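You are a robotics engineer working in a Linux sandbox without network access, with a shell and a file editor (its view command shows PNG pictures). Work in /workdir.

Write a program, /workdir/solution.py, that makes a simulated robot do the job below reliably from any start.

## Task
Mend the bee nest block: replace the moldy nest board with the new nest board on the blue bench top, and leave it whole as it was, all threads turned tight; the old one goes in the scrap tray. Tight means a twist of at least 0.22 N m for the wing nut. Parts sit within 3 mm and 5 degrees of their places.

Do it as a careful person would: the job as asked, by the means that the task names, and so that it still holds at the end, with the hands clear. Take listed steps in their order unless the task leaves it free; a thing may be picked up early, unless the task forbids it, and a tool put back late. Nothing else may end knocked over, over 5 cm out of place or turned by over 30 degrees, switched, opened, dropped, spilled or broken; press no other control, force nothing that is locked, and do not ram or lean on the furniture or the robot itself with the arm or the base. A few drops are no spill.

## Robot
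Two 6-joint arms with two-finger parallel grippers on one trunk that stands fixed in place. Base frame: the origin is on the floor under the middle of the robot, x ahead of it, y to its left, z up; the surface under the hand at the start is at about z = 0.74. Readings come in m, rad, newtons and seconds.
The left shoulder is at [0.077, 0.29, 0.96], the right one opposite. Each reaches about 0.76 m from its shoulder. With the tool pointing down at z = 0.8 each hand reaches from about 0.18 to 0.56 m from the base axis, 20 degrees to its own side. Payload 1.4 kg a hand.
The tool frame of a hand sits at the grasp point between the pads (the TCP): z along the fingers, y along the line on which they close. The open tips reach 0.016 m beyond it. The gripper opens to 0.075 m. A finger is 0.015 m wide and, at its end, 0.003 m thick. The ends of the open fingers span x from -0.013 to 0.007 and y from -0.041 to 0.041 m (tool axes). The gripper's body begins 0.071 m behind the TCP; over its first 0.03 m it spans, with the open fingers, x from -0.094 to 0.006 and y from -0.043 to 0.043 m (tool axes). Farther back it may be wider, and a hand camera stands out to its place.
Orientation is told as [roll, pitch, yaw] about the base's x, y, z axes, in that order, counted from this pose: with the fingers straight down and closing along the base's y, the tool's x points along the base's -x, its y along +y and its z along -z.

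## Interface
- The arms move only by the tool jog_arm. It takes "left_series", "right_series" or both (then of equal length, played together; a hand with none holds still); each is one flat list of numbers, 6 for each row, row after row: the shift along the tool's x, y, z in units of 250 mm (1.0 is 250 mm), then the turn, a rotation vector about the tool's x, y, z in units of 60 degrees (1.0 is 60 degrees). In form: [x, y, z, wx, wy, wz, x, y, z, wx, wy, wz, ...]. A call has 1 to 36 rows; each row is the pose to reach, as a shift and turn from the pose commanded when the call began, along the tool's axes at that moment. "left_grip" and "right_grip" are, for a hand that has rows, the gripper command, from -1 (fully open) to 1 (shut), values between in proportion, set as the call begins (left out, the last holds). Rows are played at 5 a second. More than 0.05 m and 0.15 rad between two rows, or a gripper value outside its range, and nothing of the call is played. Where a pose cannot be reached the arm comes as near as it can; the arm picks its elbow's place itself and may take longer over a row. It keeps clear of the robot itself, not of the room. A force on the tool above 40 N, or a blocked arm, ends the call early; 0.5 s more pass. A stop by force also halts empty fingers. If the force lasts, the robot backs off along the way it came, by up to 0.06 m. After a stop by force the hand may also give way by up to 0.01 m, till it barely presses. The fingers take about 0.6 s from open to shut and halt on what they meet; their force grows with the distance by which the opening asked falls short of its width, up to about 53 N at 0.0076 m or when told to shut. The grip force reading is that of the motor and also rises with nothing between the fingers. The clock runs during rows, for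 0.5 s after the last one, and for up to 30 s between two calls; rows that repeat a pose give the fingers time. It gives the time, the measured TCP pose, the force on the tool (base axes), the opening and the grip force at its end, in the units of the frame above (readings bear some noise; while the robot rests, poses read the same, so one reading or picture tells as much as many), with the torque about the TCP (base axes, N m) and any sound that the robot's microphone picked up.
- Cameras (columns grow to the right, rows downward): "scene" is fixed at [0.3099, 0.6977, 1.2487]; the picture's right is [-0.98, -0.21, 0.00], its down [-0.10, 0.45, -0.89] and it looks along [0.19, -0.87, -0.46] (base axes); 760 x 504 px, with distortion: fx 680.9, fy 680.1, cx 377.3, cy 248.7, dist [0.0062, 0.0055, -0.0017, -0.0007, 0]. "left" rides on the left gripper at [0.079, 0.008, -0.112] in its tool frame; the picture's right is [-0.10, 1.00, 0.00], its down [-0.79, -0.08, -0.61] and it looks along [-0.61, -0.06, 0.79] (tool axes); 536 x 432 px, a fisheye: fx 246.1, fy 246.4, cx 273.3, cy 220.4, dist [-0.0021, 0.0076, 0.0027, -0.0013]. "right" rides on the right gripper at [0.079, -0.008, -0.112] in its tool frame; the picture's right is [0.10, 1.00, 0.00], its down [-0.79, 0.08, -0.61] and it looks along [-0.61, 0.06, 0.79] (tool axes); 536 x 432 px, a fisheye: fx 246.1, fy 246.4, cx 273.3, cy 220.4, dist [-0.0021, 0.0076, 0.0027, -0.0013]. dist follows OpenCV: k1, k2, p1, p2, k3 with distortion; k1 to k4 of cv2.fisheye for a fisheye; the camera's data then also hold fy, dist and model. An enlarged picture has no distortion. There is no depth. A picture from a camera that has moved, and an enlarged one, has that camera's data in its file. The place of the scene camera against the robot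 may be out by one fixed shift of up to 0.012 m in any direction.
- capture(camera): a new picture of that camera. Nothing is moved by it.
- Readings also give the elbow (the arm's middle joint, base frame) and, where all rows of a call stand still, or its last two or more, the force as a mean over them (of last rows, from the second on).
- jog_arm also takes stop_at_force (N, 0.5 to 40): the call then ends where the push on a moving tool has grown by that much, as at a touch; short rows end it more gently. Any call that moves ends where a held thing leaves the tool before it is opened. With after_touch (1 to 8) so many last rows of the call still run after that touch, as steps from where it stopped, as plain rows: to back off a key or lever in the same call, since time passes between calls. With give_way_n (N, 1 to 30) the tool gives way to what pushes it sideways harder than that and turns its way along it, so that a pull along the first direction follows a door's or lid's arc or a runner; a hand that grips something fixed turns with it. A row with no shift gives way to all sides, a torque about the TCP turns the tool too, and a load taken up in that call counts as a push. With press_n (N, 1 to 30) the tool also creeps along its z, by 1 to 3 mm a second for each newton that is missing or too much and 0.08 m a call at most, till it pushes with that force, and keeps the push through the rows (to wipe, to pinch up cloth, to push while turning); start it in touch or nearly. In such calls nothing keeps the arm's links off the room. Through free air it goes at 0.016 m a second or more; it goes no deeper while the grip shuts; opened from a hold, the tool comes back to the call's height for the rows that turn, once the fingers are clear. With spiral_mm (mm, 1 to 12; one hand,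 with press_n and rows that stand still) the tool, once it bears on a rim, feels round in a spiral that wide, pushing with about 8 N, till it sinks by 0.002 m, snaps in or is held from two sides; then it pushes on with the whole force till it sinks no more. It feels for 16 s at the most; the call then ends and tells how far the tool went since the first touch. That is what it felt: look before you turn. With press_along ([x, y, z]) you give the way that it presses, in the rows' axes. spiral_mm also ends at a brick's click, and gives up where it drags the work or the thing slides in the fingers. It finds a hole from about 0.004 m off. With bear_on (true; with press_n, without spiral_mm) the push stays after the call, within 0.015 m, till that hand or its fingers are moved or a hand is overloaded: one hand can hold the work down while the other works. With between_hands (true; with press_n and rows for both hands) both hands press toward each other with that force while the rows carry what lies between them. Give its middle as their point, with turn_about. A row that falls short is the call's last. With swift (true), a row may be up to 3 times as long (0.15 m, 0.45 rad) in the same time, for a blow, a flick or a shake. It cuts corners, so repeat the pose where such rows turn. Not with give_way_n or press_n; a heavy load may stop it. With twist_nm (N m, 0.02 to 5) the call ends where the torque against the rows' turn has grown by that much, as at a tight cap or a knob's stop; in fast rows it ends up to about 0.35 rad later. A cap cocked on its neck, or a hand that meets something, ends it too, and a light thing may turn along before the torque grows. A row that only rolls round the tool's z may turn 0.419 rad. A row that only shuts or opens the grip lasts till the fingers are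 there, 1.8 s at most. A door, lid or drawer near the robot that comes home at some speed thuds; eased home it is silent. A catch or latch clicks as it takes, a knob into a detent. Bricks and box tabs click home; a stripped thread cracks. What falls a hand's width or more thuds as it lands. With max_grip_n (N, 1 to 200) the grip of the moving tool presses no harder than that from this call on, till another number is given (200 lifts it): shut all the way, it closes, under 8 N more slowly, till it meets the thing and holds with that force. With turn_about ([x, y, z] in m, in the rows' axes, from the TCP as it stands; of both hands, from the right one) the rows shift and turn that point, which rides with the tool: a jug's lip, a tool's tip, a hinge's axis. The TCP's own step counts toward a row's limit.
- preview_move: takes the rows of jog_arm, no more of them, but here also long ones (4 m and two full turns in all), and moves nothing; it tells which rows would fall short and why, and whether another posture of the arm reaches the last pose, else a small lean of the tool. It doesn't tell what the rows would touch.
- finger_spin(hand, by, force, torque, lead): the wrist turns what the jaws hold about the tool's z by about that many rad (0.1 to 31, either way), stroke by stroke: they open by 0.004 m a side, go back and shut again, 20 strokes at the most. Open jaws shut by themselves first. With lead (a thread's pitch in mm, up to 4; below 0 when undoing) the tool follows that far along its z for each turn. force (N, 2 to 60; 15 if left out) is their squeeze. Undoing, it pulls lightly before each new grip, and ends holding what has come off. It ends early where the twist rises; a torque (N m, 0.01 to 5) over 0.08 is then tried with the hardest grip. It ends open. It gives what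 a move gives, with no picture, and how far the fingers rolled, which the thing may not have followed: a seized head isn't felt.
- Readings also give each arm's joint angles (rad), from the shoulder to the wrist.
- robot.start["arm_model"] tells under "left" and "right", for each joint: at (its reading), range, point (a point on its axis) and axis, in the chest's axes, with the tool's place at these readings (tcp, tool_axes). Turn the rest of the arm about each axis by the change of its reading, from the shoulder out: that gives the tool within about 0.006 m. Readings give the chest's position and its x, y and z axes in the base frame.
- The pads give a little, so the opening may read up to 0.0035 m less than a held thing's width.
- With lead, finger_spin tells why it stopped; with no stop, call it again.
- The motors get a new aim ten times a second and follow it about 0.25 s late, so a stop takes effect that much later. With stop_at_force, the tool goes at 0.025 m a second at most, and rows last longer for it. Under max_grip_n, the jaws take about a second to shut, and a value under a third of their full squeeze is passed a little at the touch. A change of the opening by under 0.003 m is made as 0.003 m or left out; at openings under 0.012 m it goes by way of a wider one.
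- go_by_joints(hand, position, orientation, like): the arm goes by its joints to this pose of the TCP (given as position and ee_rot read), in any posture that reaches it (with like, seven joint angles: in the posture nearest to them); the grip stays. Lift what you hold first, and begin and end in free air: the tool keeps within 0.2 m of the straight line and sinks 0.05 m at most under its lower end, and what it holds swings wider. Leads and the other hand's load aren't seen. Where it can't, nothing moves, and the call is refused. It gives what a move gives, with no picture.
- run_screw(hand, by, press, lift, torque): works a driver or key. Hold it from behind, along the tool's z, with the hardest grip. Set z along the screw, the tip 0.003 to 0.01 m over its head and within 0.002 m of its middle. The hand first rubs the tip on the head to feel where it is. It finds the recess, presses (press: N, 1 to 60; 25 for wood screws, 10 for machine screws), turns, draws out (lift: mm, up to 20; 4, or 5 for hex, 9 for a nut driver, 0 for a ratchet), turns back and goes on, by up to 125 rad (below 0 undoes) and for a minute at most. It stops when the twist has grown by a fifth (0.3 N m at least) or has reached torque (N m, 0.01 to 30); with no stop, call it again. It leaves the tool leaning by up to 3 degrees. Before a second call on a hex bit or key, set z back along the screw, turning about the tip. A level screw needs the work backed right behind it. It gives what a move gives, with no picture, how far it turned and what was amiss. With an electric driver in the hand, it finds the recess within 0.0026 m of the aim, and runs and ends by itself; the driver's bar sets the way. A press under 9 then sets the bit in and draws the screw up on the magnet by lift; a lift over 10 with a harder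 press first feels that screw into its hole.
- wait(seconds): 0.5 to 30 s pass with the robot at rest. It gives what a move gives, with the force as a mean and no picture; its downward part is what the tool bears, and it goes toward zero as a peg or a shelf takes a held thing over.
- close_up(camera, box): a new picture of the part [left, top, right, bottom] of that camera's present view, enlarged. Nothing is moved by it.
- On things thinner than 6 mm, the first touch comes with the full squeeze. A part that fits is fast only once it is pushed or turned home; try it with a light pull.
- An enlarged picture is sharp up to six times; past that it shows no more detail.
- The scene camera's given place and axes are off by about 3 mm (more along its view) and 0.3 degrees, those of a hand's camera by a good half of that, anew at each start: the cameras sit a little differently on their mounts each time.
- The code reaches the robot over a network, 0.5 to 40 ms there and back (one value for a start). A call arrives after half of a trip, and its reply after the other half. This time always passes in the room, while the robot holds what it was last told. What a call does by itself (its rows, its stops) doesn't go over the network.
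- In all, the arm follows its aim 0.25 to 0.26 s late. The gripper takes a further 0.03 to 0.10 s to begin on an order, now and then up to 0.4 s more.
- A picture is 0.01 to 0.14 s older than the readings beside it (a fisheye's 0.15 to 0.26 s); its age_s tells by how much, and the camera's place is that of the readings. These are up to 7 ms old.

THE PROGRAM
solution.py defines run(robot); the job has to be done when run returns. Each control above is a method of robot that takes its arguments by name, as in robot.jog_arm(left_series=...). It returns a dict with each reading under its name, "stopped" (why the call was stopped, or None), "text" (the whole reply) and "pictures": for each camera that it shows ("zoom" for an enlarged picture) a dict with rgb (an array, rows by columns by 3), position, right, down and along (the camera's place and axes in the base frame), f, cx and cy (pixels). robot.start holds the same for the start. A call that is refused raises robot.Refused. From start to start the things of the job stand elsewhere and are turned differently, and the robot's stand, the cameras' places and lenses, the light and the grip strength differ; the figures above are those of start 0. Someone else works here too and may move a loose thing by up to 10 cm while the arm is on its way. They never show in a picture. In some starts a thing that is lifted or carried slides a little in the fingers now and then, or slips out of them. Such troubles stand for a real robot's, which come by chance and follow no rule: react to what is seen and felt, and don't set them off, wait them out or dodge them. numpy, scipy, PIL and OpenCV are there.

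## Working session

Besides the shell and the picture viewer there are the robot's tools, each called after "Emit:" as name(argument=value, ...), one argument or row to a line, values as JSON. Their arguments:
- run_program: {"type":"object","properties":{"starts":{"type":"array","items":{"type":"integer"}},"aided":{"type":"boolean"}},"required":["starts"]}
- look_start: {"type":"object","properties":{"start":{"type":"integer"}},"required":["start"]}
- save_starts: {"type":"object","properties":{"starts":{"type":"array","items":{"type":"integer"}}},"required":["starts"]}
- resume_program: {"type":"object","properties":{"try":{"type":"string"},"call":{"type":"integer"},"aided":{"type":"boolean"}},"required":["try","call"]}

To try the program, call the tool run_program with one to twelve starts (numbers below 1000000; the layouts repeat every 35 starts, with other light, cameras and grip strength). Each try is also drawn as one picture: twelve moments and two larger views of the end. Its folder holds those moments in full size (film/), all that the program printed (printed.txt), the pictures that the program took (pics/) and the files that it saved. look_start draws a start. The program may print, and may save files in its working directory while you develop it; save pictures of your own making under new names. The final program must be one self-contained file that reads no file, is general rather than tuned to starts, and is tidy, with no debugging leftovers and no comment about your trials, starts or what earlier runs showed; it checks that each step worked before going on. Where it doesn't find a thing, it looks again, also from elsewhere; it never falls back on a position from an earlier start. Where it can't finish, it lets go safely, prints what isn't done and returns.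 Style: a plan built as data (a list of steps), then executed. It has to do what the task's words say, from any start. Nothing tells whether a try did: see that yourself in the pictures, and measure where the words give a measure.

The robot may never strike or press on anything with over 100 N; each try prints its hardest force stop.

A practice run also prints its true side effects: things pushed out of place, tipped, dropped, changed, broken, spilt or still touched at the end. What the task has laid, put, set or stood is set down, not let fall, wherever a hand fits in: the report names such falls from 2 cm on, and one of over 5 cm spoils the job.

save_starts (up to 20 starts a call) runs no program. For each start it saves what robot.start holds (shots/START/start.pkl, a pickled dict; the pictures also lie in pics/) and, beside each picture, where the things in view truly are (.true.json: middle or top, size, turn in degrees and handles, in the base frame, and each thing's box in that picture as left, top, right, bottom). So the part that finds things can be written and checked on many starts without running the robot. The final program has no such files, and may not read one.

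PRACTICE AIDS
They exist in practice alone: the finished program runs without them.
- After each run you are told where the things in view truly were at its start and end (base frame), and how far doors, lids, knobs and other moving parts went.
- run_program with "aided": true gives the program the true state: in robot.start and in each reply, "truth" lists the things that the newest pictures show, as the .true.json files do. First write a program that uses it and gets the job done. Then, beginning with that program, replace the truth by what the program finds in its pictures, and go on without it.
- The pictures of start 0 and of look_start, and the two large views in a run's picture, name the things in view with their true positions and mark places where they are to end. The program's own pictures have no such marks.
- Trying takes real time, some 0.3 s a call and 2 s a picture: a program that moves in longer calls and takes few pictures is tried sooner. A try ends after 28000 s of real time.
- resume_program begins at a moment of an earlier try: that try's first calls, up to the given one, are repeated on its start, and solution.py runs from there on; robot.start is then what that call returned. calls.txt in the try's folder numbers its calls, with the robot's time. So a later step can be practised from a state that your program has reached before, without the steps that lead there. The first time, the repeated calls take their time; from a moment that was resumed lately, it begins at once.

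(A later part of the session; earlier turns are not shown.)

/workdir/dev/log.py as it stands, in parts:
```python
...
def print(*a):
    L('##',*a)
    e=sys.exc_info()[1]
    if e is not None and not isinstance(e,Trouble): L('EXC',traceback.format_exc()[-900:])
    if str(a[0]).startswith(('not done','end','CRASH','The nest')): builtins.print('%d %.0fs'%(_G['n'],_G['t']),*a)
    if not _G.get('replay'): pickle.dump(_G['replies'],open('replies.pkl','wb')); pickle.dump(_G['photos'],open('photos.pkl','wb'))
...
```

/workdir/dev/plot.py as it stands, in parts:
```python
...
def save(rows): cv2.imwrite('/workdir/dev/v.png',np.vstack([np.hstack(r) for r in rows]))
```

Emit:
run_program(
  starts=[211,212,213,214,215,216,217,218,219,220,221,222],
)

```text
start 211: the program ran to its end; ended at 1336 s after 829 calls; force stops 0; side effects: none; picture: runs/042_start211/film.png
truly, at the start (base frame, m): nest board middle [0.405, 0.085, 0.769], turned -30.0 degrees; nest board middle [0.405, 0.085, 0.784], turned -30.0 degrees; nest board middle [0.376, 0.272, 0.747], turned 116.0 degrees; nest board middle [0.405, 0.085, 0.814], turned -30.0 degrees; nest board middle [0.405, 0.085, 0.829], turned -30.0 degrees; roof board middle [0.405, 0.085, 0.845], turned -30.0 degrees; wing nut middle [0.376, 0.035, 0.862], turned -30.0 degrees; wing nut middle [0.434, 0.135, 0.862], turned -30.0 degrees; moldy nest board middle [0.405, 0.085, 0.799], turned -30.0 degrees; scrap tray top [0.394, -0.133, 0.744], turned -94.0 degrees; nest block foot middle [0.405, 0.085, 0.804], turned -30.0 degrees; scrap tray middle [0.394, -0.133, 0.751], turned -94.0 degrees; escape cone middle [0.27, -0.35, 0.766], turned -90.0 degrees; escape cone middle [0.27, -0.42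, 0.766], turned -90.0 degrees; short batten middle [0.457, -0.377, 0.749], turned 0.0 degrees
truly, at the end (base frame, m): nest board middle [0.405, 0.087, 0.769], turned -30.0 degrees; nest board middle [0.405, 0.087, 0.784], turned -30.0 degrees; nest board middle [0.405, 0.087, 0.799], turned 150.0 degrees; nest board middle [0.405, 0.087, 0.814], turned -30.0 degrees; nest board middle [0.405, 0.087, 0.829], turned -30.0 degrees; roof board middle [0.405, 0.087, 0.844], turned -30.0 degrees; wing nut middle [0.376, 0.036, 0.862], turned 24.0 degrees; wing nut middle [0.433, 0.137, 0.862], turned 43.0 degrees; moldy nest board middle [0.394, -0.133, 0.751], turned -94.0 degrees; scrap tray top [0.394, -0.133, 0.744], turned -94.0 degrees; escape cone middle [0.27, -0.42, 0.766], turned -90.0 degrees; escape cone middle [0.27, -0.35, 0.766], turned -90.0 degrees; short batten middle [0.457, -0.43, 0.749], turned 0.0 degrees; short batten middle [0.457, -0.377, 0.749], turned 0.0 degrees; frame feeder middle [0.5, 0.582, 0.795], turned -90.0 degrees; mini hive roof middle [0.32, 0.7, 0.755], turned -90.0 degrees
done: find the things on the bench
done: tell which board is moldy
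done: note where the block stands
done: bring the block within easy reach
done: take off wing nut 1
done: take off wing nut 2
done: lay the roof aside
done: lay nest board 5 aside
done: lay nest board 4 aside
done: put the moldy board in the scrap tray
done: put the new nest board on the block
done: put nest board 4 on the block
done: put nest board 5 on the block
done: put the roof on the block
done: screw wing nut 1 on
done: screw wing nut 2 on
done: tighten wing nut 1
done: tighten wing nut 2
done: check that wing nut 1 is still tight
done: check that wing nut 2 is still tight
done: put the block back in its place
done: look the block over
done: take the hands away
The nest block is mended.

start 212: the program ran to its end; ended at 1358 s after 836 calls; force stops 0; side effects: none; picture: runs/042_start212/film.png
truly, at the start (base frame, m): nest board middle [0.405, 0.085, 0.769], turned -30.0 degrees; nest board middle [0.405, 0.085, 0.784], turned -30.0 degrees; nest board middle [0.393, 0.307, 0.747], turned 68.0 degrees; nest board middle [0.405, 0.085, 0.814], turned -30.0 degrees; nest board middle [0.405, 0.085, 0.829], turned -30.0 degrees; roof board middle [0.405, 0.085, 0.845], turned -30.0 degrees; wing nut middle [0.376, 0.035, 0.862], turned -30.0 degrees; wing nut middle [0.434, 0.135, 0.862], turned -30.0 degrees; moldy nest board middle [0.405, 0.085, 0.799], turned -30.0 degrees; scrap tray top [0.46, -0.147, 0.744], turned -108.0 degrees; nest block foot middle [0.405, 0.085, 0.804], turned -30.0 degrees; scrap tray middle [0.46, -0.147, 0.751], turned -108.0 degrees; escape cone middle [0.27, -0.35, 0.766], turned -90.0 degrees; escape cone middle [0.27, -0.42, 0.766], turned -90.0 degrees; short batten middle [0.457, -0.377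, 0.749], turned 0.0 degrees
truly, at the end (base frame, m): nest board middle [0.406, 0.086, 0.769], turned -30.0 degrees; nest board middle [0.406, 0.086, 0.784], turned -30.0 degrees; nest board middle [0.406, 0.086, 0.799], turned -30.0 degrees; nest board middle [0.406, 0.086, 0.814], turned -30.0 degrees; nest board middle [0.406, 0.086, 0.829], turned -30.0 degrees; roof board middle [0.406, 0.086, 0.844], turned -30.0 degrees; wing nut middle [0.377, 0.035, 0.862], turned 26.0 degrees; wing nut middle [0.435, 0.136, 0.862], turned 48.0 degrees; moldy nest board middle [0.459, -0.15, 0.751], turned -108.0 degrees; scrap tray top [0.46, -0.147, 0.744], turned -108.0 degrees; escape cone middle [0.27, -0.42, 0.766], turned -90.0 degrees; escape cone middle [0.27, -0.35, 0.766], turned -90.0 degrees; short batten middle [0.457, -0.43, 0.749], turned 0.0 degrees; short batten middle [0.457, -0.377, 0.749], turned 0.0 degrees; frame feeder middle [0.5, 0.583, 0.795], turned -90.0 degrees; mini hive roof middle [0.32, 0.7, 0.755], turned -90.0 degrees
done: find the things on the bench
done: tell which board is moldy
done: note where the block stands
done: bring the block within easy reach
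done: take off wing nut 1
done: take off wing nut 2
done: lay the roof aside
done: lay nest board 5 aside
done: lay nest board 4 aside
done: put the moldy board in the scrap tray
done: put the new nest board on the block
trying to put nest board 4 on the block: the left arm stopped short: stopped in row 7 (left hand): the held thing left the tool; the commanded pose is now the measured one
done: put nest board 4 on the block
done: put nest board 5 on the block
done: put the roof on the block
done: screw wing nut 1 on
done: screw wing nut 2 on
done: tighten wing nut 1
done: tighten wing nut 2
done: check that wing nut 1 is still tight
done: check that wing nut 2 is still tight
done: put the block back in its place
done: look the block over
done: take the hands away
The nest block is mended.

start 213: the program ran to its end; ended at 1355 s after 827 calls; force stops 0; side effects: none; picture: runs/042_start213/film.png
truly, at the start (base frame, m): nest board middle [0.455, 0.135, 0.769], turned -30.0 degrees; nest board middle [0.455, 0.135, 0.784], turned -30.0 degrees; nest board middle [0.436, 0.335, 0.747], turned 127.0 degrees; nest board middle [0.455, 0.135, 0.814], turned -30.0 degrees; nest board middle [0.455, 0.135, 0.829], turned -30.0 degrees; roof board middle [0.455, 0.135, 0.845], turned -30.0 degrees; wing nut middle [0.426, 0.085, 0.862], turned -30.0 degrees; wing nut middle [0.484, 0.185, 0.862], turned -30.0 degrees; moldy nest board middle [0.455, 0.135, 0.799], turned -30.0 degrees; scrap tray top [0.484, -0.139, 0.744], turned -92.0 degrees; nest block foot middle [0.455, 0.135, 0.804], turned -30.0 degrees; scrap tray middle [0.484, -0.139, 0.751], turned -92.0 degrees; escape cone middle [0.32, -0.3, 0.766], turned -90.0 degrees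; escape cone middle [0.32, -0.37, 0.766], turned -90.0 degrees; short batten middle [0.507, -0.327, 0.749], turned 0.0 degrees
truly, at the end (base frame, m): nest board middle [0.454, 0.135, 0.769], turned -30.0 degrees; nest board middle [0.454, 0.135, 0.784], turned -30.0 degrees; nest board middle [0.454, 0.135, 0.799], turned 150.0 degrees; nest board middle [0.454, 0.135, 0.814], turned -30.0 degrees; nest board middle [0.454, 0.136, 0.829], turned -30.0 degrees; roof board middle [0.455, 0.136, 0.844], turned -30.0 degrees; wing nut middle [0.425, 0.085, 0.862], turned 27.0 degrees; wing nut middle [0.484, 0.185, 0.862], turned 47.0 degrees; moldy nest board middle [0.479, -0.14, 0.751], turned -92.0 degrees; scrap tray top [0.484, -0.139, 0.744], turned -92.0 degrees; escape cone middle [0.32, -0.37, 0.766], turned -90.0 degrees; escape cone middle [0.32, -0.3, 0.766], turned -90.0 degrees; long batten middle [0.297, -0.685, 0.749], turned -90.0 degrees; short batten middle [0.507, -0.38, 0.749], turned 0.0 degrees; long batten middle [0.35, -0.685, 0.749], turned -90.0 degrees; short batten middle [0.507, -0.327, 0.749], turned 0.0 degrees
done: find the things on the bench
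done: tell which board is moldy
done: note where the block stands
done: bring the block within easy reach
done: take off wing nut 1
done: take off wing nut 2
done: lay the roof aside
done: lay nest board 5 aside
done: lay nest board 4 aside
done: put the moldy board in the scrap tray
done: put the new nest board on the block
done: put nest board 4 on the block
done: put nest board 5 on the block
done: put the roof on the block
done: screw wing nut 1 on
done: screw wing nut 2 on
done: tighten wing nut 1
done: tighten wing nut 2
done: check that wing nut 1 is still tight
done: check that wing nut 2 is still tight
done: put the block back in its place
done: look the block over
done: take the hands away
The nest block is mended.

start 214: the program ran to its end; ended at 1411 s after 896 calls; force stops 0; side effects: none; picture: runs/042_start214/film.png
truly, at the start (base frame, m): nest board middle [0.405, -0.065, 0.769], turned -30.0 degrees; nest board middle [0.405, -0.065, 0.784], turned -30.0 degrees; nest board middle [0.436, 0.206, 0.747], turned -149.0 degrees; nest board middle [0.405, -0.065, 0.814], turned -30.0 degrees; nest board middle [0.405, -0.065, 0.829], turned -30.0 degrees; roof board middle [0.405, -0.065, 0.845], turned -30.0 degrees; wing nut middle [0.376, -0.115, 0.862], turned -30.0 degrees; wing nut middle [0.434, -0.015, 0.862], turned -30.0 degrees; moldy nest board middle [0.405, -0.065, 0.799], turned -30.0 degrees; scrap tray top [0.424, -0.326, 0.744], turned -100.0 degrees; nest block foot middle [0.405, -0.065, 0.804], turned -30.0 degrees; scrap tray middle [0.424, -0.326, 0.751], turned -100.0 degrees; escape cone middle [0.27, -0.5, 0.766], turned -90.0 degrees
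truly, at the end (base frame, m): nest board middle [0.406, -0.066, 0.769], turned -30.0 degrees; nest board middle [0.405, -0.066, 0.784], turned -30.0 degrees; nest board middle [0.406, -0.066, 0.799], turned 150.0 degrees; nest board middle [0.406, -0.066, 0.814], turned -30.0 degrees; nest board middle [0.406, -0.066, 0.829], turned -30.0 degrees; roof board middle [0.406, -0.066, 0.844], turned -30.0 degrees; wing nut middle [0.377, -0.115, 0.862], turned 99.0 degrees; wing nut middle [0.435, -0.015, 0.862], turned -65.0 degrees; moldy nest board middle [0.426, -0.327, 0.751], turned -100.0 degrees; scrap tray top [0.425, -0.326, 0.744], turned -100.0 degrees; escape cone middle [0.27, -0.5, 0.766], turned -90.0 degrees; escape cone middle [0.27, -0.57, 0.766], turned -90.0 degrees; mini hive roof middle [0.32, 0.55, 0.755], turned -90.0 degrees; scrap tray middle [0.425, -0.326, 0.751], turned -100.0 degrees; mini frame middle [0.5, 0.477, 0.795], turned -90.0 degrees; frame feeder middle [0.5, 0.432, 0.795], turned -90.0 degrees
done: find the things on the bench
done: tell which board is moldy
done: note where the block stands
done: bring the block within easy reach
done: take off wing nut 1
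done: take off wing nut 2
done: lay the roof aside
done: lay nest board 5 aside
done: lay nest board 4 aside
done: put the moldy board in the scrap tray
done: put the new nest board on the block
done: put nest board 4 on the block
done: put nest board 5 on the block
done: put the roof on the block
done: screw wing nut 1 on
trying to screw wing nut 2 on: wing nut 2 is not where it was
done: screw wing nut 2 on
done: tighten wing nut 1
done: tighten wing nut 2
done: check that wing nut 1 is still tight
done: check that wing nut 2 is still tight
done: put the block back in its place
done: look the block over
done: take the hands away
The nest block is mended.

start 215: the program ran to its end; ended at 1446 s after 873 calls; force stops 0; side effects: none; picture: runs/042_start215/film.png
truly, at the start (base frame, m): nest board middle [0.505, 0.085, 0.769], turned -30.0 degrees; nest board middle [0.505, 0.085, 0.784], turned -30.0 degrees; nest board middle [0.509, 0.302, 0.747], turned 117.0 degrees; nest board middle [0.505, 0.085, 0.814], turned -30.0 degrees; nest board middle [0.505, 0.085, 0.829], turned -30.0 degrees; roof board middle [0.505, 0.085, 0.845], turned -30.0 degrees; wing nut middle [0.476, 0.035, 0.862], turned -30.0 degrees; wing nut middle [0.534, 0.135, 0.862], turned -30.0 degrees; moldy nest board middle [0.505, 0.085, 0.799], turned -30.0 degrees; scrap tray top [0.454, -0.112, 0.744], turned -95.0 degrees; scrap tray middle [0.454, -0.112, 0.751], turned -95.0 degrees; nest block foot middle [0.505, 0.085, 0.804], turned -30.0 degrees; escape cone middle [0.37, -0.35, 0.766], turned -90.0 degrees; escape cone middle [0.37, -0.42, 0.766], turned -90.0 degrees
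truly, at the end (base frame, m): nest board middle [0.506, 0.085, 0.769], turned -30.0 degrees; nest board middle [0.506, 0.084, 0.784], turned -30.0 degrees; nest board middle [0.506, 0.084, 0.799], turned 150.0 degrees; nest board middle [0.505, 0.084, 0.814], turned -30.0 degrees; nest board middle [0.506, 0.084, 0.829], turned -30.0 degrees; roof board middle [0.505, 0.085, 0.844], turned -30.0 degrees; wing nut middle [0.477, 0.034, 0.862], turned -150.0 degrees; wing nut middle [0.535, 0.135, 0.862], turned 53.0 degrees; moldy nest board middle [0.442, -0.106, 0.751], turned -95.0 degrees; scrap tray top [0.454, -0.112, 0.744], turned -95.0 degrees; escape cone middle [0.37, -0.42, 0.766], turned -90.0 degrees; escape cone middle [0.37, -0.35, 0.766], turned -90.0 degrees; long batten middle [0.347, -0.735, 0.749], turned -90.0 degrees; mini hive roof middle [0.42, 0.7, 0.755], turned -90.0 degrees; short batten middle [0.557, -0.43, 0.749], turned 0.0 degrees; long batten middle [0.4, -0.735, 0.749], turned -90.0 degrees
done: find the things on the bench
done: tell which board is moldy
done: note where the block stands
done: bring the block within easy reach
trying to take off wing nut 1: the fingers missed wing nut 1
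done: take off wing nut 1
done: take off wing nut 2
done: lay the roof aside
done: lay nest board 5 aside
done: lay nest board 4 aside
done: put the moldy board in the scrap tray
done: put the new nest board on the block
done: put nest board 4 on the block
done: put nest board 5 on the block
done: put the roof on the block
done: screw wing nut 1 on
done: screw wing nut 2 on
done: tighten wing nut 1
done: tighten wing nut 2
done: check that wing nut 1 is still tight
done: check that wing nut 2 is still tight
done: put the block back in its place
done: look the block over
done: take the hands away
The nest block is mended.

start 216: the program ran to its end; ended at 1351 s after 822 calls; force stops 0; side effects: none; picture: runs/042_start216/film.png
truly, at the start (base frame, m): nest board middle [0.405, -0.065, 0.769], turned -30.0 degrees; nest board middle [0.405, -0.065, 0.784], turned -30.0 degrees; nest board middle [0.458, 0.15, 0.747], turned 21.0 degrees; nest board middle [0.405, -0.065, 0.814], turned -30.0 degrees; nest board middle [0.405, -0.065, 0.829], turned -30.0 degrees; roof board middle [0.405, -0.065, 0.845], turned -30.0 degrees; wing nut middle [0.376, -0.115, 0.862], turned -30.0 degrees; wing nut middle [0.434, -0.015, 0.862], turned -30.0 degrees; moldy nest board middle [0.405, -0.065, 0.799], turned -30.0 degrees; scrap tray top [0.401, -0.327, 0.744], turned -92.0 degrees; scrap tray middle [0.401, -0.327, 0.751], turned -92.0 degrees; nest block foot middle [0.405, -0.065, 0.804], turned -30.0 degrees; escape cone middle [0.27, -0.5, 0.766], turned -90.0 degrees; short batten middle [0.457, -0.527, 0.749], turned 0.0 degrees; escape cone middle [0.27, -0.57, 0.766], turned -90.0 degrees; short batten middle [0.457, -0.58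, 0.749], turned 0.0 degrees
truly, at the end (base frame, m): nest board middle [0.405, -0.067, 0.769], turned -30.0 degrees; nest board middle [0.405, -0.067, 0.784], turned -30.0 degrees; nest board middle [0.405, -0.067, 0.799], turned -30.0 degrees; nest board middle [0.405, -0.067, 0.814], turned -30.0 degrees; nest board middle [0.405, -0.067, 0.829], turned -30.0 degrees; roof board middle [0.405, -0.066, 0.844], turned -30.0 degrees; wing nut middle [0.376, -0.117, 0.862], turned 93.0 degrees; wing nut middle [0.434, -0.016, 0.862], turned -76.0 degrees; moldy nest board middle [0.401, -0.33, 0.751], turned -92.0 degrees; scrap tray top [0.401, -0.327, 0.744], turned -92.0 degrees; escape cone middle [0.27, -0.5, 0.766], turned -90.0 degrees; escape cone middle [0.27, -0.57, 0.766], turned -90.0 degrees; mini hive roof middle [0.32, 0.55, 0.755], turned -90.0 degrees; scrap tray middle [0.401, -0.327, 0.751], turned -92.0 degrees; mini frame middle [0.5, 0.477, 0.795], turned -90.0 degrees; frame feeder middle [0.5, 0.432, 0.795], turned -90.0 degrees
done: find the things on the bench
done: tell which board is moldy
done: note where the block stands
done: bring the block within easy reach
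done: take off wing nut 1
done: take off wing nut 2
done: lay the roof aside
done: lay nest board 5 aside
done: lay nest board 4 aside
done: put the moldy board in the scrap tray
done: put the new nest board on the block
done: put nest board 4 on the block
done: put nest board 5 on the block
done: put the roof on the block
done: screw wing nut 1 on
done: screw wing nut 2 on
done: tighten wing nut 1
done: tighten wing nut 2
done: check that wing nut 1 is still tight
done: check that wing nut 2 is still tight
done: put the block back in its place
done: look the block over
done: take the hands away
The nest block is mended.

start 217: the program ran to its end; ended at 1776 s after 1175 calls; force stops 0; side effects: none; picture: runs/042_start217/film.png
truly, at the start (base frame, m): nest board middle [0.405, -0.015, 0.769], turned -30.0 degrees; nest board middle [0.405, -0.015, 0.784], turned -30.0 degrees; nest board middle [0.419, 0.199, 0.747], turned 138.0 degrees; nest board middle [0.405, -0.015, 0.814], turned -30.0 degrees; nest board middle [0.405, -0.015, 0.829], turned -30.0 degrees; roof board middle [0.405, -0.015, 0.845], turned -30.0 degrees; wing nut middle [0.376, -0.065, 0.862], turned -30.0 degrees; wing nut middle [0.434, 0.035, 0.862], turned -30.0 degrees; moldy nest board middle [0.405, -0.015, 0.799], turned -30.0 degrees; scrap tray top [0.355, -0.292, 0.744], turned -77.0 degrees; scrap tray middle [0.355, -0.292, 0.751], turned -77.0 degrees; nest block foot middle [0.405, -0.015, 0.804], turned -30.0 degrees; escape cone middle [0.27, -0.45, 0.766], turned -90.0 degrees; leaflet middle [0.667, 0.062, 0.873], turned -99.0 degrees; short batten middle [0.457, -0.477, 0.749], turned 0.0 degrees; escape cone middle [0.27, -0.52,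 0.766], turned -90.0 degrees
truly, at the end (base frame, m): nest board middle [0.404, -0.015, 0.769], turned -30.0 degrees; nest board middle [0.404, -0.015, 0.784], turned -30.0 degrees; nest board middle [0.404, -0.015, 0.799], turned 150.0 degrees; nest board middle [0.404, -0.015, 0.814], turned -30.0 degrees; nest board middle [0.404, -0.015, 0.829], turned -30.0 degrees; roof board middle [0.404, -0.015, 0.844], turned 150.0 degrees; wing nut middle [0.376, -0.065, 0.862], turned 103.0 degrees; wing nut middle [0.434, 0.036, 0.862], turned 37.0 degrees; moldy nest board middle [0.355, -0.296, 0.751], turned -77.0 degrees; scrap tray top [0.355, -0.292, 0.744], turned -77.0 degrees; escape cone middle [0.27, -0.45, 0.766], turned -90.0 degrees; escape cone middle [0.27, -0.52, 0.766], turned -90.0 degrees; scrap tray middle [0.355, -0.292, 0.751], turned -77.0 degrees; mini hive roof middle [0.32, 0.6, 0.755], turned -90.0 degrees; frame feeder middle [0.5, 0.482, 0.795], turned -90.0 degrees; short batten middle [0.457, -0.477, 0.749], turned 0.0 degrees
done: find the things on the bench
done: tell which board is moldy
done: note where the block stands
done: bring the block within easy reach
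done: take off wing nut 1
done: take off wing nut 2
trying to lay the roof aside: the left arm stopped short: stopped in row 10 (left hand): the held thing left the tool; the commanded pose is now the measured one
done: lay the roof aside
trying to lay nest board 5 aside: the fingers did not get round nest board 5
done: lay nest board 5 aside
done: lay nest board 4 aside
done: put the moldy board in the scrap tray
trying to put the new nest board on the block: the left arm stopped short: stopped in row 6 (left hand): the held thing left the tool; the commanded pose is now the measured one
done: put the new nest board on the block
done: put nest board 4 on the block
trying to put nest board 5 on the block: the right arm stopped short: stopped in row 6 (right hand): the held thing left the tool; the commanded pose is now the measured one
done: put nest board 5 on the block
done: put the roof on the block
trying to screw wing nut 1 on: wing nut 1 is not where it was
trying to screw wing nut 1 on: wing nut 1 is not where it was
done: screw wing nut 1 on
done: screw wing nut 2 on
done: tighten wing nut 1
done: tighten wing nut 2
done: check that wing nut 1 is still tight
done: check that wing nut 2 is still tight
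done: put the block back in its place
done: look the block over
done: take the hands away
The nest block is mended.

start 218: the program ran to its end; ended at 1454 s after 862 calls; force stops 0; side effects: none; picture: runs/042_start218/film.png
truly, at the start (base frame, m): nest board middle [0.405, 0.035, 0.769], turned -30.0 degrees; nest board middle [0.405, 0.035, 0.784], turned -30.0 degrees; nest board middle [0.349, 0.294, 0.747], turned 95.0 degrees; nest board middle [0.405, 0.035, 0.814], turned -30.0 degrees; nest board middle [0.405, 0.035, 0.829], turned -30.0 degrees; roof board middle [0.405, 0.035, 0.845], turned -30.0 degrees; wing nut middle [0.376, -0.015, 0.862], turned -30.0 degrees; wing nut middle [0.434, 0.085, 0.862], turned -30.0 degrees; moldy nest board middle [0.405, 0.035, 0.799], turned -30.0 degrees; scrap tray top [0.439, -0.235, 0.744], turned -97.0 degrees; nest block foot middle [0.405, 0.035, 0.804], turned -30.0 degrees; scrap tray middle [0.439, -0.235, 0.751], turned -97.0 degrees; escape cone middle [0.27, -0.4, 0.766], turned -90.0 degrees; escape cone middle [0.27, -0.47, 0.766], turned -90.0 degrees
truly, at the end (base frame, m): nest board middle [0.406, 0.035, 0.769], turned -30.0 degrees; nest board middle [0.406, 0.035, 0.784], turned -30.0 degrees; nest board middle [0.406, 0.036, 0.799], turned 150.0 degrees; nest board middle [0.406, 0.036, 0.814], turned -30.0 degrees; nest board middle [0.406, 0.036, 0.829], turned -30.0 degrees; roof board middle [0.406, 0.036, 0.844], turned -30.0 degrees; wing nut middle [0.377, -0.016, 0.862], turned 107.0 degrees; wing nut middle [0.435, 0.085, 0.862], turned 39.0 degrees; moldy nest board middle [0.44, -0.235, 0.751], turned -97.0 degrees; scrap tray top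 [0.439, -0.235, 0.744], turned -97.0 degrees; escape cone middle [0.27, -0.4, 0.766], turned -90.0 degrees; escape cone middle [0.27, -0.47, 0.766], turned -90.0 degrees; short batten middle [0.457, -0.427, 0.749], turned 0.0 degrees; short batten middle [0.457, -0.48, 0.749], turned 0.0 degrees; mini hive roof middle [0.32, 0.65, 0.755], turned -90.0 degrees; scrap tray middle [0.439, -0.235, 0.751], turned -97.0 degrees
done: find the things on the bench
done: tell which board is moldy
done: note where the block stands
done: bring the block within easy reach
done: take off wing nut 1
done: take off wing nut 2
done: lay the roof aside
done: lay nest board 5 aside
done: lay nest board 4 aside
done: put the moldy board in the scrap tray
done: put the new nest board on the block
done: put nest board 4 on the block
done: put nest board 5 on the block
trying to put the roof on the block: the left arm stopped short: stopped in row 4 (left hand): the held thing left the tool; the commanded pose is now the measured one
done: put the roof on the block
done: screw wing nut 1 on
done: screw wing nut 2 on
done: tighten wing nut 1
done: tighten wing nut 2
done: check that wing nut 1 is still tight
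done: check that wing nut 2 is still tight
done: put the block back in its place
done: look the block over
done: take the hands away
The nest block is mended.

start 219: the program ran to its end; ended at 1462 s after 909 calls; force stops 0; side effects: none; picture: runs/042_start219/film.png
truly, at the start (base frame, m): nest board middle [0.455, 0.085, 0.769], turned -30.0 degrees; nest board middle [0.455, 0.085, 0.784], turned -30.0 degrees; nest board middle [0.486, 0.276, 0.747], turned 116.0 degrees; nest board middle [0.455, 0.085, 0.814], turned -30.0 degrees; nest board middle [0.455, 0.085, 0.829], turned -30.0 degrees; roof board middle [0.455, 0.085, 0.845], turned -30.0 degrees; wing nut middle [0.426, 0.035, 0.862], turned -30.0 degrees; wing nut middle [0.484, 0.135, 0.862], turned -30.0 degrees; moldy nest board middle [0.455, 0.085, 0.799], turned -30.0 degrees; scrap tray top [0.422, -0.178, 0.744], turned -86.0 degrees; nest block foot middle [0.455, 0.085, 0.804], turned -30.0 degrees; scrap tray middle [0.422, -0.178, 0.751], turned -86.0 degrees; escape cone middle [0.32, -0.35, 0.766], turned -90.0 degrees; escape cone middle [0.32, -0.42, 0.766], turned -90.0 degrees
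truly, at the end (base frame, m): nest board middle [0.455, 0.086, 0.769], turned -30.0 degrees; nest board middle [0.455, 0.086, 0.784], turned -30.0 degrees; nest board middle [0.455, 0.086, 0.799], turned 150.0 degrees; nest board middle [0.455, 0.086, 0.814], turned -30.0 degrees; nest board middle [0.455, 0.086, 0.829], turned -30.0 degrees; roof board middle [0.455, 0.086, 0.844], turned -30.0 degrees; wing nut middle [0.426, 0.036, 0.862], turned 35.0 degrees; wing nut middle [0.483, 0.136, 0.862], turned 55.0 degrees; moldy nest board middle [0.42, -0.179, 0.751], turned -86.0 degrees; scrap tray top [0.422, -0.178, 0.744], turned -86.0 degrees; escape cone middle [0.32, -0.42, 0.766], turned -90.0 degrees; escape cone middle [0.32, -0.35, 0.766], turned -90.0 degrees; short batten middle [0.507, -0.43, 0.749], turned 0.0 degrees; short batten middle [0.507, -0.377, 0.749], turned 0.0 degrees; scrap tray middle [0.422, -0.178, 0.751], turned -86.0 degrees; long batten middle [0.297, -0.735, 0.749], turned -90.0 degrees
done: find the things on the bench
done: tell which board is moldy
done: note where the block stands
done: bring the block within easy reach
done: take off wing nut 1
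done: take off wing nut 2
done: lay the roof aside
done: lay nest board 5 aside
done: lay nest board 4 aside
done: put the moldy board in the scrap tray
done: put the new nest board on the block
done: put nest board 4 on the block
done: put nest board 5 on the block
done: put the roof on the block
done: screw wing nut 1 on
done: screw wing nut 2 on
done: tighten wing nut 1
done: tighten wing nut 2
done: check that wing nut 1 is still tight
done: check that wing nut 2 is still tight
done: put the block back in its place
done: look the block over
done: take the hands away
The nest block is mended.

start 220: the program ran to its end; ended at 1486 s after 901 calls; force stops 0; side effects: none; picture: runs/042_start220/film.png
truly, at the start (base frame, m): nest board middle [0.455, -0.065, 0.769], turned -30.0 degrees; nest board middle [0.455, -0.065, 0.784], turned -30.0 degrees; nest board middle [0.459, 0.123, 0.747], turned -101.0 degrees; nest board middle [0.455, -0.065, 0.814], turned -30.0 degrees; nest board middle [0.455, -0.065, 0.829], turned -30.0 degrees; roof board middle [0.455, -0.065, 0.845], turned -30.0 degrees; wing nut middle [0.426, -0.115, 0.862], turned -30.0 degrees; wing nut middle [0.484, -0.015, 0.862], turned -30.0 degrees; moldy nest board middle [0.455, -0.065, 0.799], turned -30.0 degrees; scrap tray top [0.463, -0.318, 0.744], turned -110.0 degrees; scrap tray middle [0.463, -0.318, 0.751], turned -110.0 degrees; nest block foot middle [0.455, -0.065, 0.804], turned -30.0 degrees; escape cone middle [0.32, -0.5, 0.766], turned -90.0 degrees; escape cone middle [0.32, -0.57, 0.766], turned -90.0 degrees; short batten middle [0.507, -0.527, 0.749], turned 0.0 degrees
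truly, at the end (base frame, m): nest board middle [0.456, -0.064, 0.769], turned -30.0 degrees; nest board middle [0.456, -0.064, 0.784], turned -30.0 degrees; nest board middle [0.456, -0.064, 0.799], turned -30.0 degrees; nest board middle [0.456, -0.064, 0.814], turned -30.0 degrees; nest board middle [0.456, -0.064, 0.829], turned -30.0 degrees; roof board middle [0.456, -0.064, 0.844], turned -30.0 degrees; wing nut middle [0.428, -0.114, 0.862], turned 98.0 degrees; wing nut middle [0.486, -0.014, 0.862], turned 107.0 degrees; moldy nest board middle [0.464, -0.317, 0.751], turned -110.0 degrees; scrap tray top [0.463, -0.318, 0.744], turned -110.0 degrees; escape cone middle [0.32, -0.5, 0.766], turned -90.0 degrees; escape cone middle [0.32, -0.57, 0.766], turned -90.0 degrees; mini hive roof middle [0.37, 0.55, 0.755], turned -90.0 degrees; scrap tray middle [0.463, -0.318, 0.751], turned -110.0 degrees; short batten middle [0.507, -0.527, 0.749], turned 0.0 degrees; mini frame middle [0.55, 0.477, 0.795], turned -90.0 degrees
done: find the things on the bench
done: tell which board is moldy
done: note where the block stands
done: bring the block within easy reach
done: take off wing nut 1
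trying to take off wing nut 2: the right arm stopped short: stopped in row 32 (right hand): the held thing left the tool; the commanded pose is now the measured one
done: take off wing nut 2
trying to lay the roof aside: the right arm stopped short: stopped in row 5 (right hand): the held thing left the tool; the commanded pose is now the measured one
done: lay the roof aside
done: lay nest board 5 aside
done: lay nest board 4 aside
done: put the moldy board in the scrap tray
done: put the new nest board on the block
done: put nest board 4 on the block
done: put nest board 5 on the block
done: put the roof on the block
done: screw wing nut 1 on
done: screw wing nut 2 on
done: tighten wing nut 1
done: tighten wing nut 2
done: check that wing nut 1 is still tight
done: check that wing nut 2 is still tight
done: put the block back in its place
done: look the block over
done: take the hands away
The nest block is mended.

start 221: the program ran to its end; ended at 1486 s after 916 calls; force stops 0; side effects: none; picture: runs/042_start221/film.png
truly, at the start (base frame, m): nest board middle [0.405, 0.035, 0.769], turned -30.0 degrees; nest board middle [0.405, 0.035, 0.784], turned -30.0 degrees; nest board middle [0.317, 0.278, 0.747], turned -7.0 degrees; nest board middle [0.405, 0.035, 0.814], turned -30.0 degrees; nest board middle [0.405, 0.035, 0.829], turned -30.0 degrees; roof board middle [0.405, 0.035, 0.845], turned -30.0 degrees; wing nut middle [0.376, -0.015, 0.862], turned -30.0 degrees; wing nut middle [0.434, 0.085, 0.862], turned -30.0 degrees; moldy nest board middle [0.405, 0.035, 0.799], turned -30.0 degrees; scrap tray top [0.351, -0.242, 0.744], turned -79.0 degrees; scrap tray middle [0.351, -0.242, 0.751], turned -79.0 degrees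; nest block foot middle [0.405, 0.035, 0.804], turned -30.0 degrees; escape cone middle [0.27, -0.4, 0.766], turned -90.0 degrees; escape cone middle [0.27, -0.47, 0.766], turned -90.0 degrees; short batten middle [0.457, -0.427, 0.749], turned 0.0 degrees
truly, at the end (base frame, m): nest board middle [0.405, 0.036, 0.769], turned -30.0 degrees; nest board middle [0.405, 0.036, 0.784], turned -30.0 degrees; nest board middle [0.405, 0.036, 0.799], turned -30.0 degrees; nest board middle [0.405, 0.036, 0.814], turned -30.0 degrees; nest board middle [0.405, 0.036, 0.829], turned -30.0 degrees; roof board middle [0.405, 0.036, 0.844], turned -30.0 degrees; wing nut middle [0.375, -0.014, 0.862], turned 106.0 degrees; wing nut middle [0.434, 0.087, 0.862], turned 45.0 degrees; moldy nest board middle [0.351, -0.245, 0.751], turned -79.0 degrees; scrap tray top [0.351, -0.242, 0.744], turned -79.0 degrees; escape cone middle [0.27, -0.4, 0.766], turned -90.0 degrees; escape cone middle [0.27, -0.47, 0.766], turned -90.0 degrees; scrap tray middle [0.351, -0.242, 0.751], turned -79.0 degrees; short batten middle [0.457, -0.427, 0.749], turned 0.0 degrees; short batten middle [0.457, -0.48, 0.749], turned 0.0 degrees; mini hive roof middle [0.32, 0.65, 0.755], turned -90.0 degrees
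done: find the things on the bench
done: tell which board is moldy
done: note where the block stands
done: bring the block within easy reach
done: take off wing nut 1
done: take off wing nut 2
done: lay the roof aside
done: lay nest board 5 aside
done: lay nest board 4 aside
done: put the moldy board in the scrap tray
done: put the new nest board on the block
done: put nest board 4 on the block
done: put nest board 5 on the block
done: put the roof on the block
done: screw wing nut 1 on
done: screw wing nut 2 on
done: tighten wing nut 1
done: tighten wing nut 2
done: check that wing nut 1 is still tight
done: check that wing nut 2 is still tight
done: put the block back in its place
done: look the block over
done: take the hands away
The nest block is mended.

start 222: the program ran to its end; ended at 1491 s after 899 calls; force stops 0; side effects: none; picture: runs/042_start222/film.png
truly, at the start (base frame, m): nest board middle [0.455, -0.065, 0.769], turned -30.0 degrees; nest board middle [0.455, -0.065, 0.784], turned -30.0 degrees; nest board middle [0.429, 0.157, 0.747], turned 154.0 degrees; nest board middle [0.455, -0.065, 0.814], turned -30.0 degrees; nest board middle [0.455, -0.065, 0.829], turned -30.0 degrees; roof board middle [0.455, -0.065, 0.845], turned -30.0 degrees; wing nut middle [0.426, -0.115, 0.862], turned -30.0 degrees; wing nut middle [0.484, -0.015, 0.862], turned -30.0 degrees; moldy nest board middle [0.455, -0.065, 0.799], turned -30.0 degrees; scrap tray top [0.407, -0.334, 0.744], turned -70.0 degrees; nest block foot middle [0.455, -0.065, 0.804], turned -30.0 degrees; scrap tray middle [0.407, -0.334, 0.751], turned -70.0 degrees; escape cone middle [0.32, -0.5, 0.766], turned -90.0 degrees
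truly, at the end (base frame, m): nest board middle [0.454, -0.066, 0.769], turned -30.0 degrees; nest board middle [0.454, -0.065, 0.784], turned -30.0 degrees; nest board middle [0.454, -0.066, 0.799], turned 150.0 degrees; nest board middle [0.454, -0.066, 0.814], turned -30.0 degrees; nest board middle [0.454, -0.065, 0.829], turned -30.0 degrees; roof board middle [0.454, -0.065, 0.844], turned -30.0 degrees; wing nut middle [0.425, -0.116, 0.862], turned 99.0 degrees; wing nut middle [0.483, -0.016, 0.862], turned 113.0 degrees; moldy nest board middle [0.407, -0.338, 0.751], turned -70.0 degrees; scrap tray top [0.407, -0.334, 0.744], turned -70.0 degrees; escape cone middle [0.32, -0.5, 0.766], turned -90.0 degrees; escape cone middle [0.32, -0.57, 0.766], turned -90.0 degrees; mini hive roof middle [0.37, 0.55, 0.755], turned -90.0 degrees; scrap tray middle [0.407, -0.334, 0.751], turned -70.0 degrees; frame feeder middle [0.55, 0.432, 0.795], turned -90.0 degrees; mini frame middle [0.55, 0.477, 0.795], turned -90.0 degrees
done: find the things on the bench
done: tell which board is moldy
done: note where the block stands
done: bring the block within easy reach
done: take off wing nut 1
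done: take off wing nut 2
done: lay the roof aside
done: lay nest board 5 aside
done: lay nest board 4 aside
done: put the moldy board in the scrap tray
done: put the new nest board on the block
done: put nest board 4 on the block
done: put nest board 5 on the block
done: put the roof on the block
done: screw wing nut 1 on
done: screw wing nut 2 on
done: tighten wing nut 1
done: tighten wing nut 2
done: check that wing nut 1 is still tight
done: check that wing nut 2 is still tight
done: put the block back in its place
done: look the block over
done: take the hands away
The nest block is mended.
```

View /workdir/runs/042_start217/film.png

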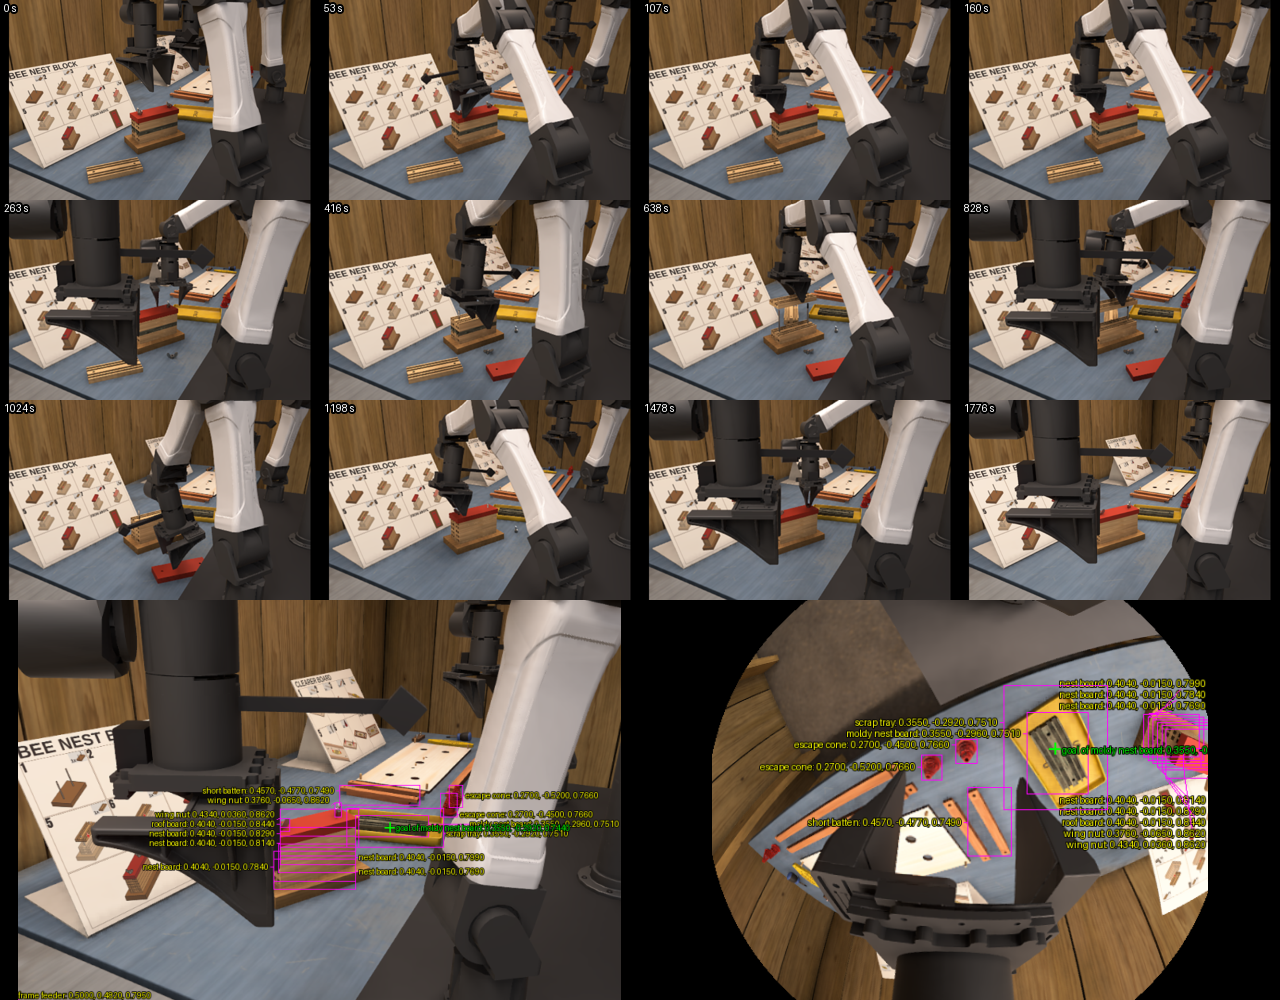

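```bash
cd /workdir/runs/042_start217; ls; ls film; grep -n "left the tool" calls.txt | cut -c1-200; head -5 calls.txt | cut -c1-200; ls pics | wc -l
```

```text
calls.txt
film
film.png
pics
printed.txt
solution.py
00_0s.png
01_53s.png
02_107s.png
03_160s.png
04_263s.png
05_416s.png
06_638s.png
07_828s.png
08_1024s.png
09_1198s.png
10_1478s.png
11_1776s.png
1 0.8 s go_by_joints
2 3.9 s jog_arm
3 4.6 s go_by_joints
4 6.3 s jog_arm
5 6.3 s capture
574
```

```bash
cd /workdir/runs/042_start217 && python3 -c "
from PIL import Image
a=[Image.open('film/'+f) for f in ('05_416s.png','06_638s.png','07_828s.png','08_1024s.png')]
print(a[0].size)
w,h=a[0].size
o=Image.new('RGB',(1200,800))
for i,x in enumerate(a): o.paste(x.crop((int(w*.25),int(h*.4),int(w*.85),h)).resize((600,400),Image.LANCZOS),(600*(i%2),400*(i//2)))
o.save('/workdir/dev/v.png')"
```

```text
(640, 400)
```

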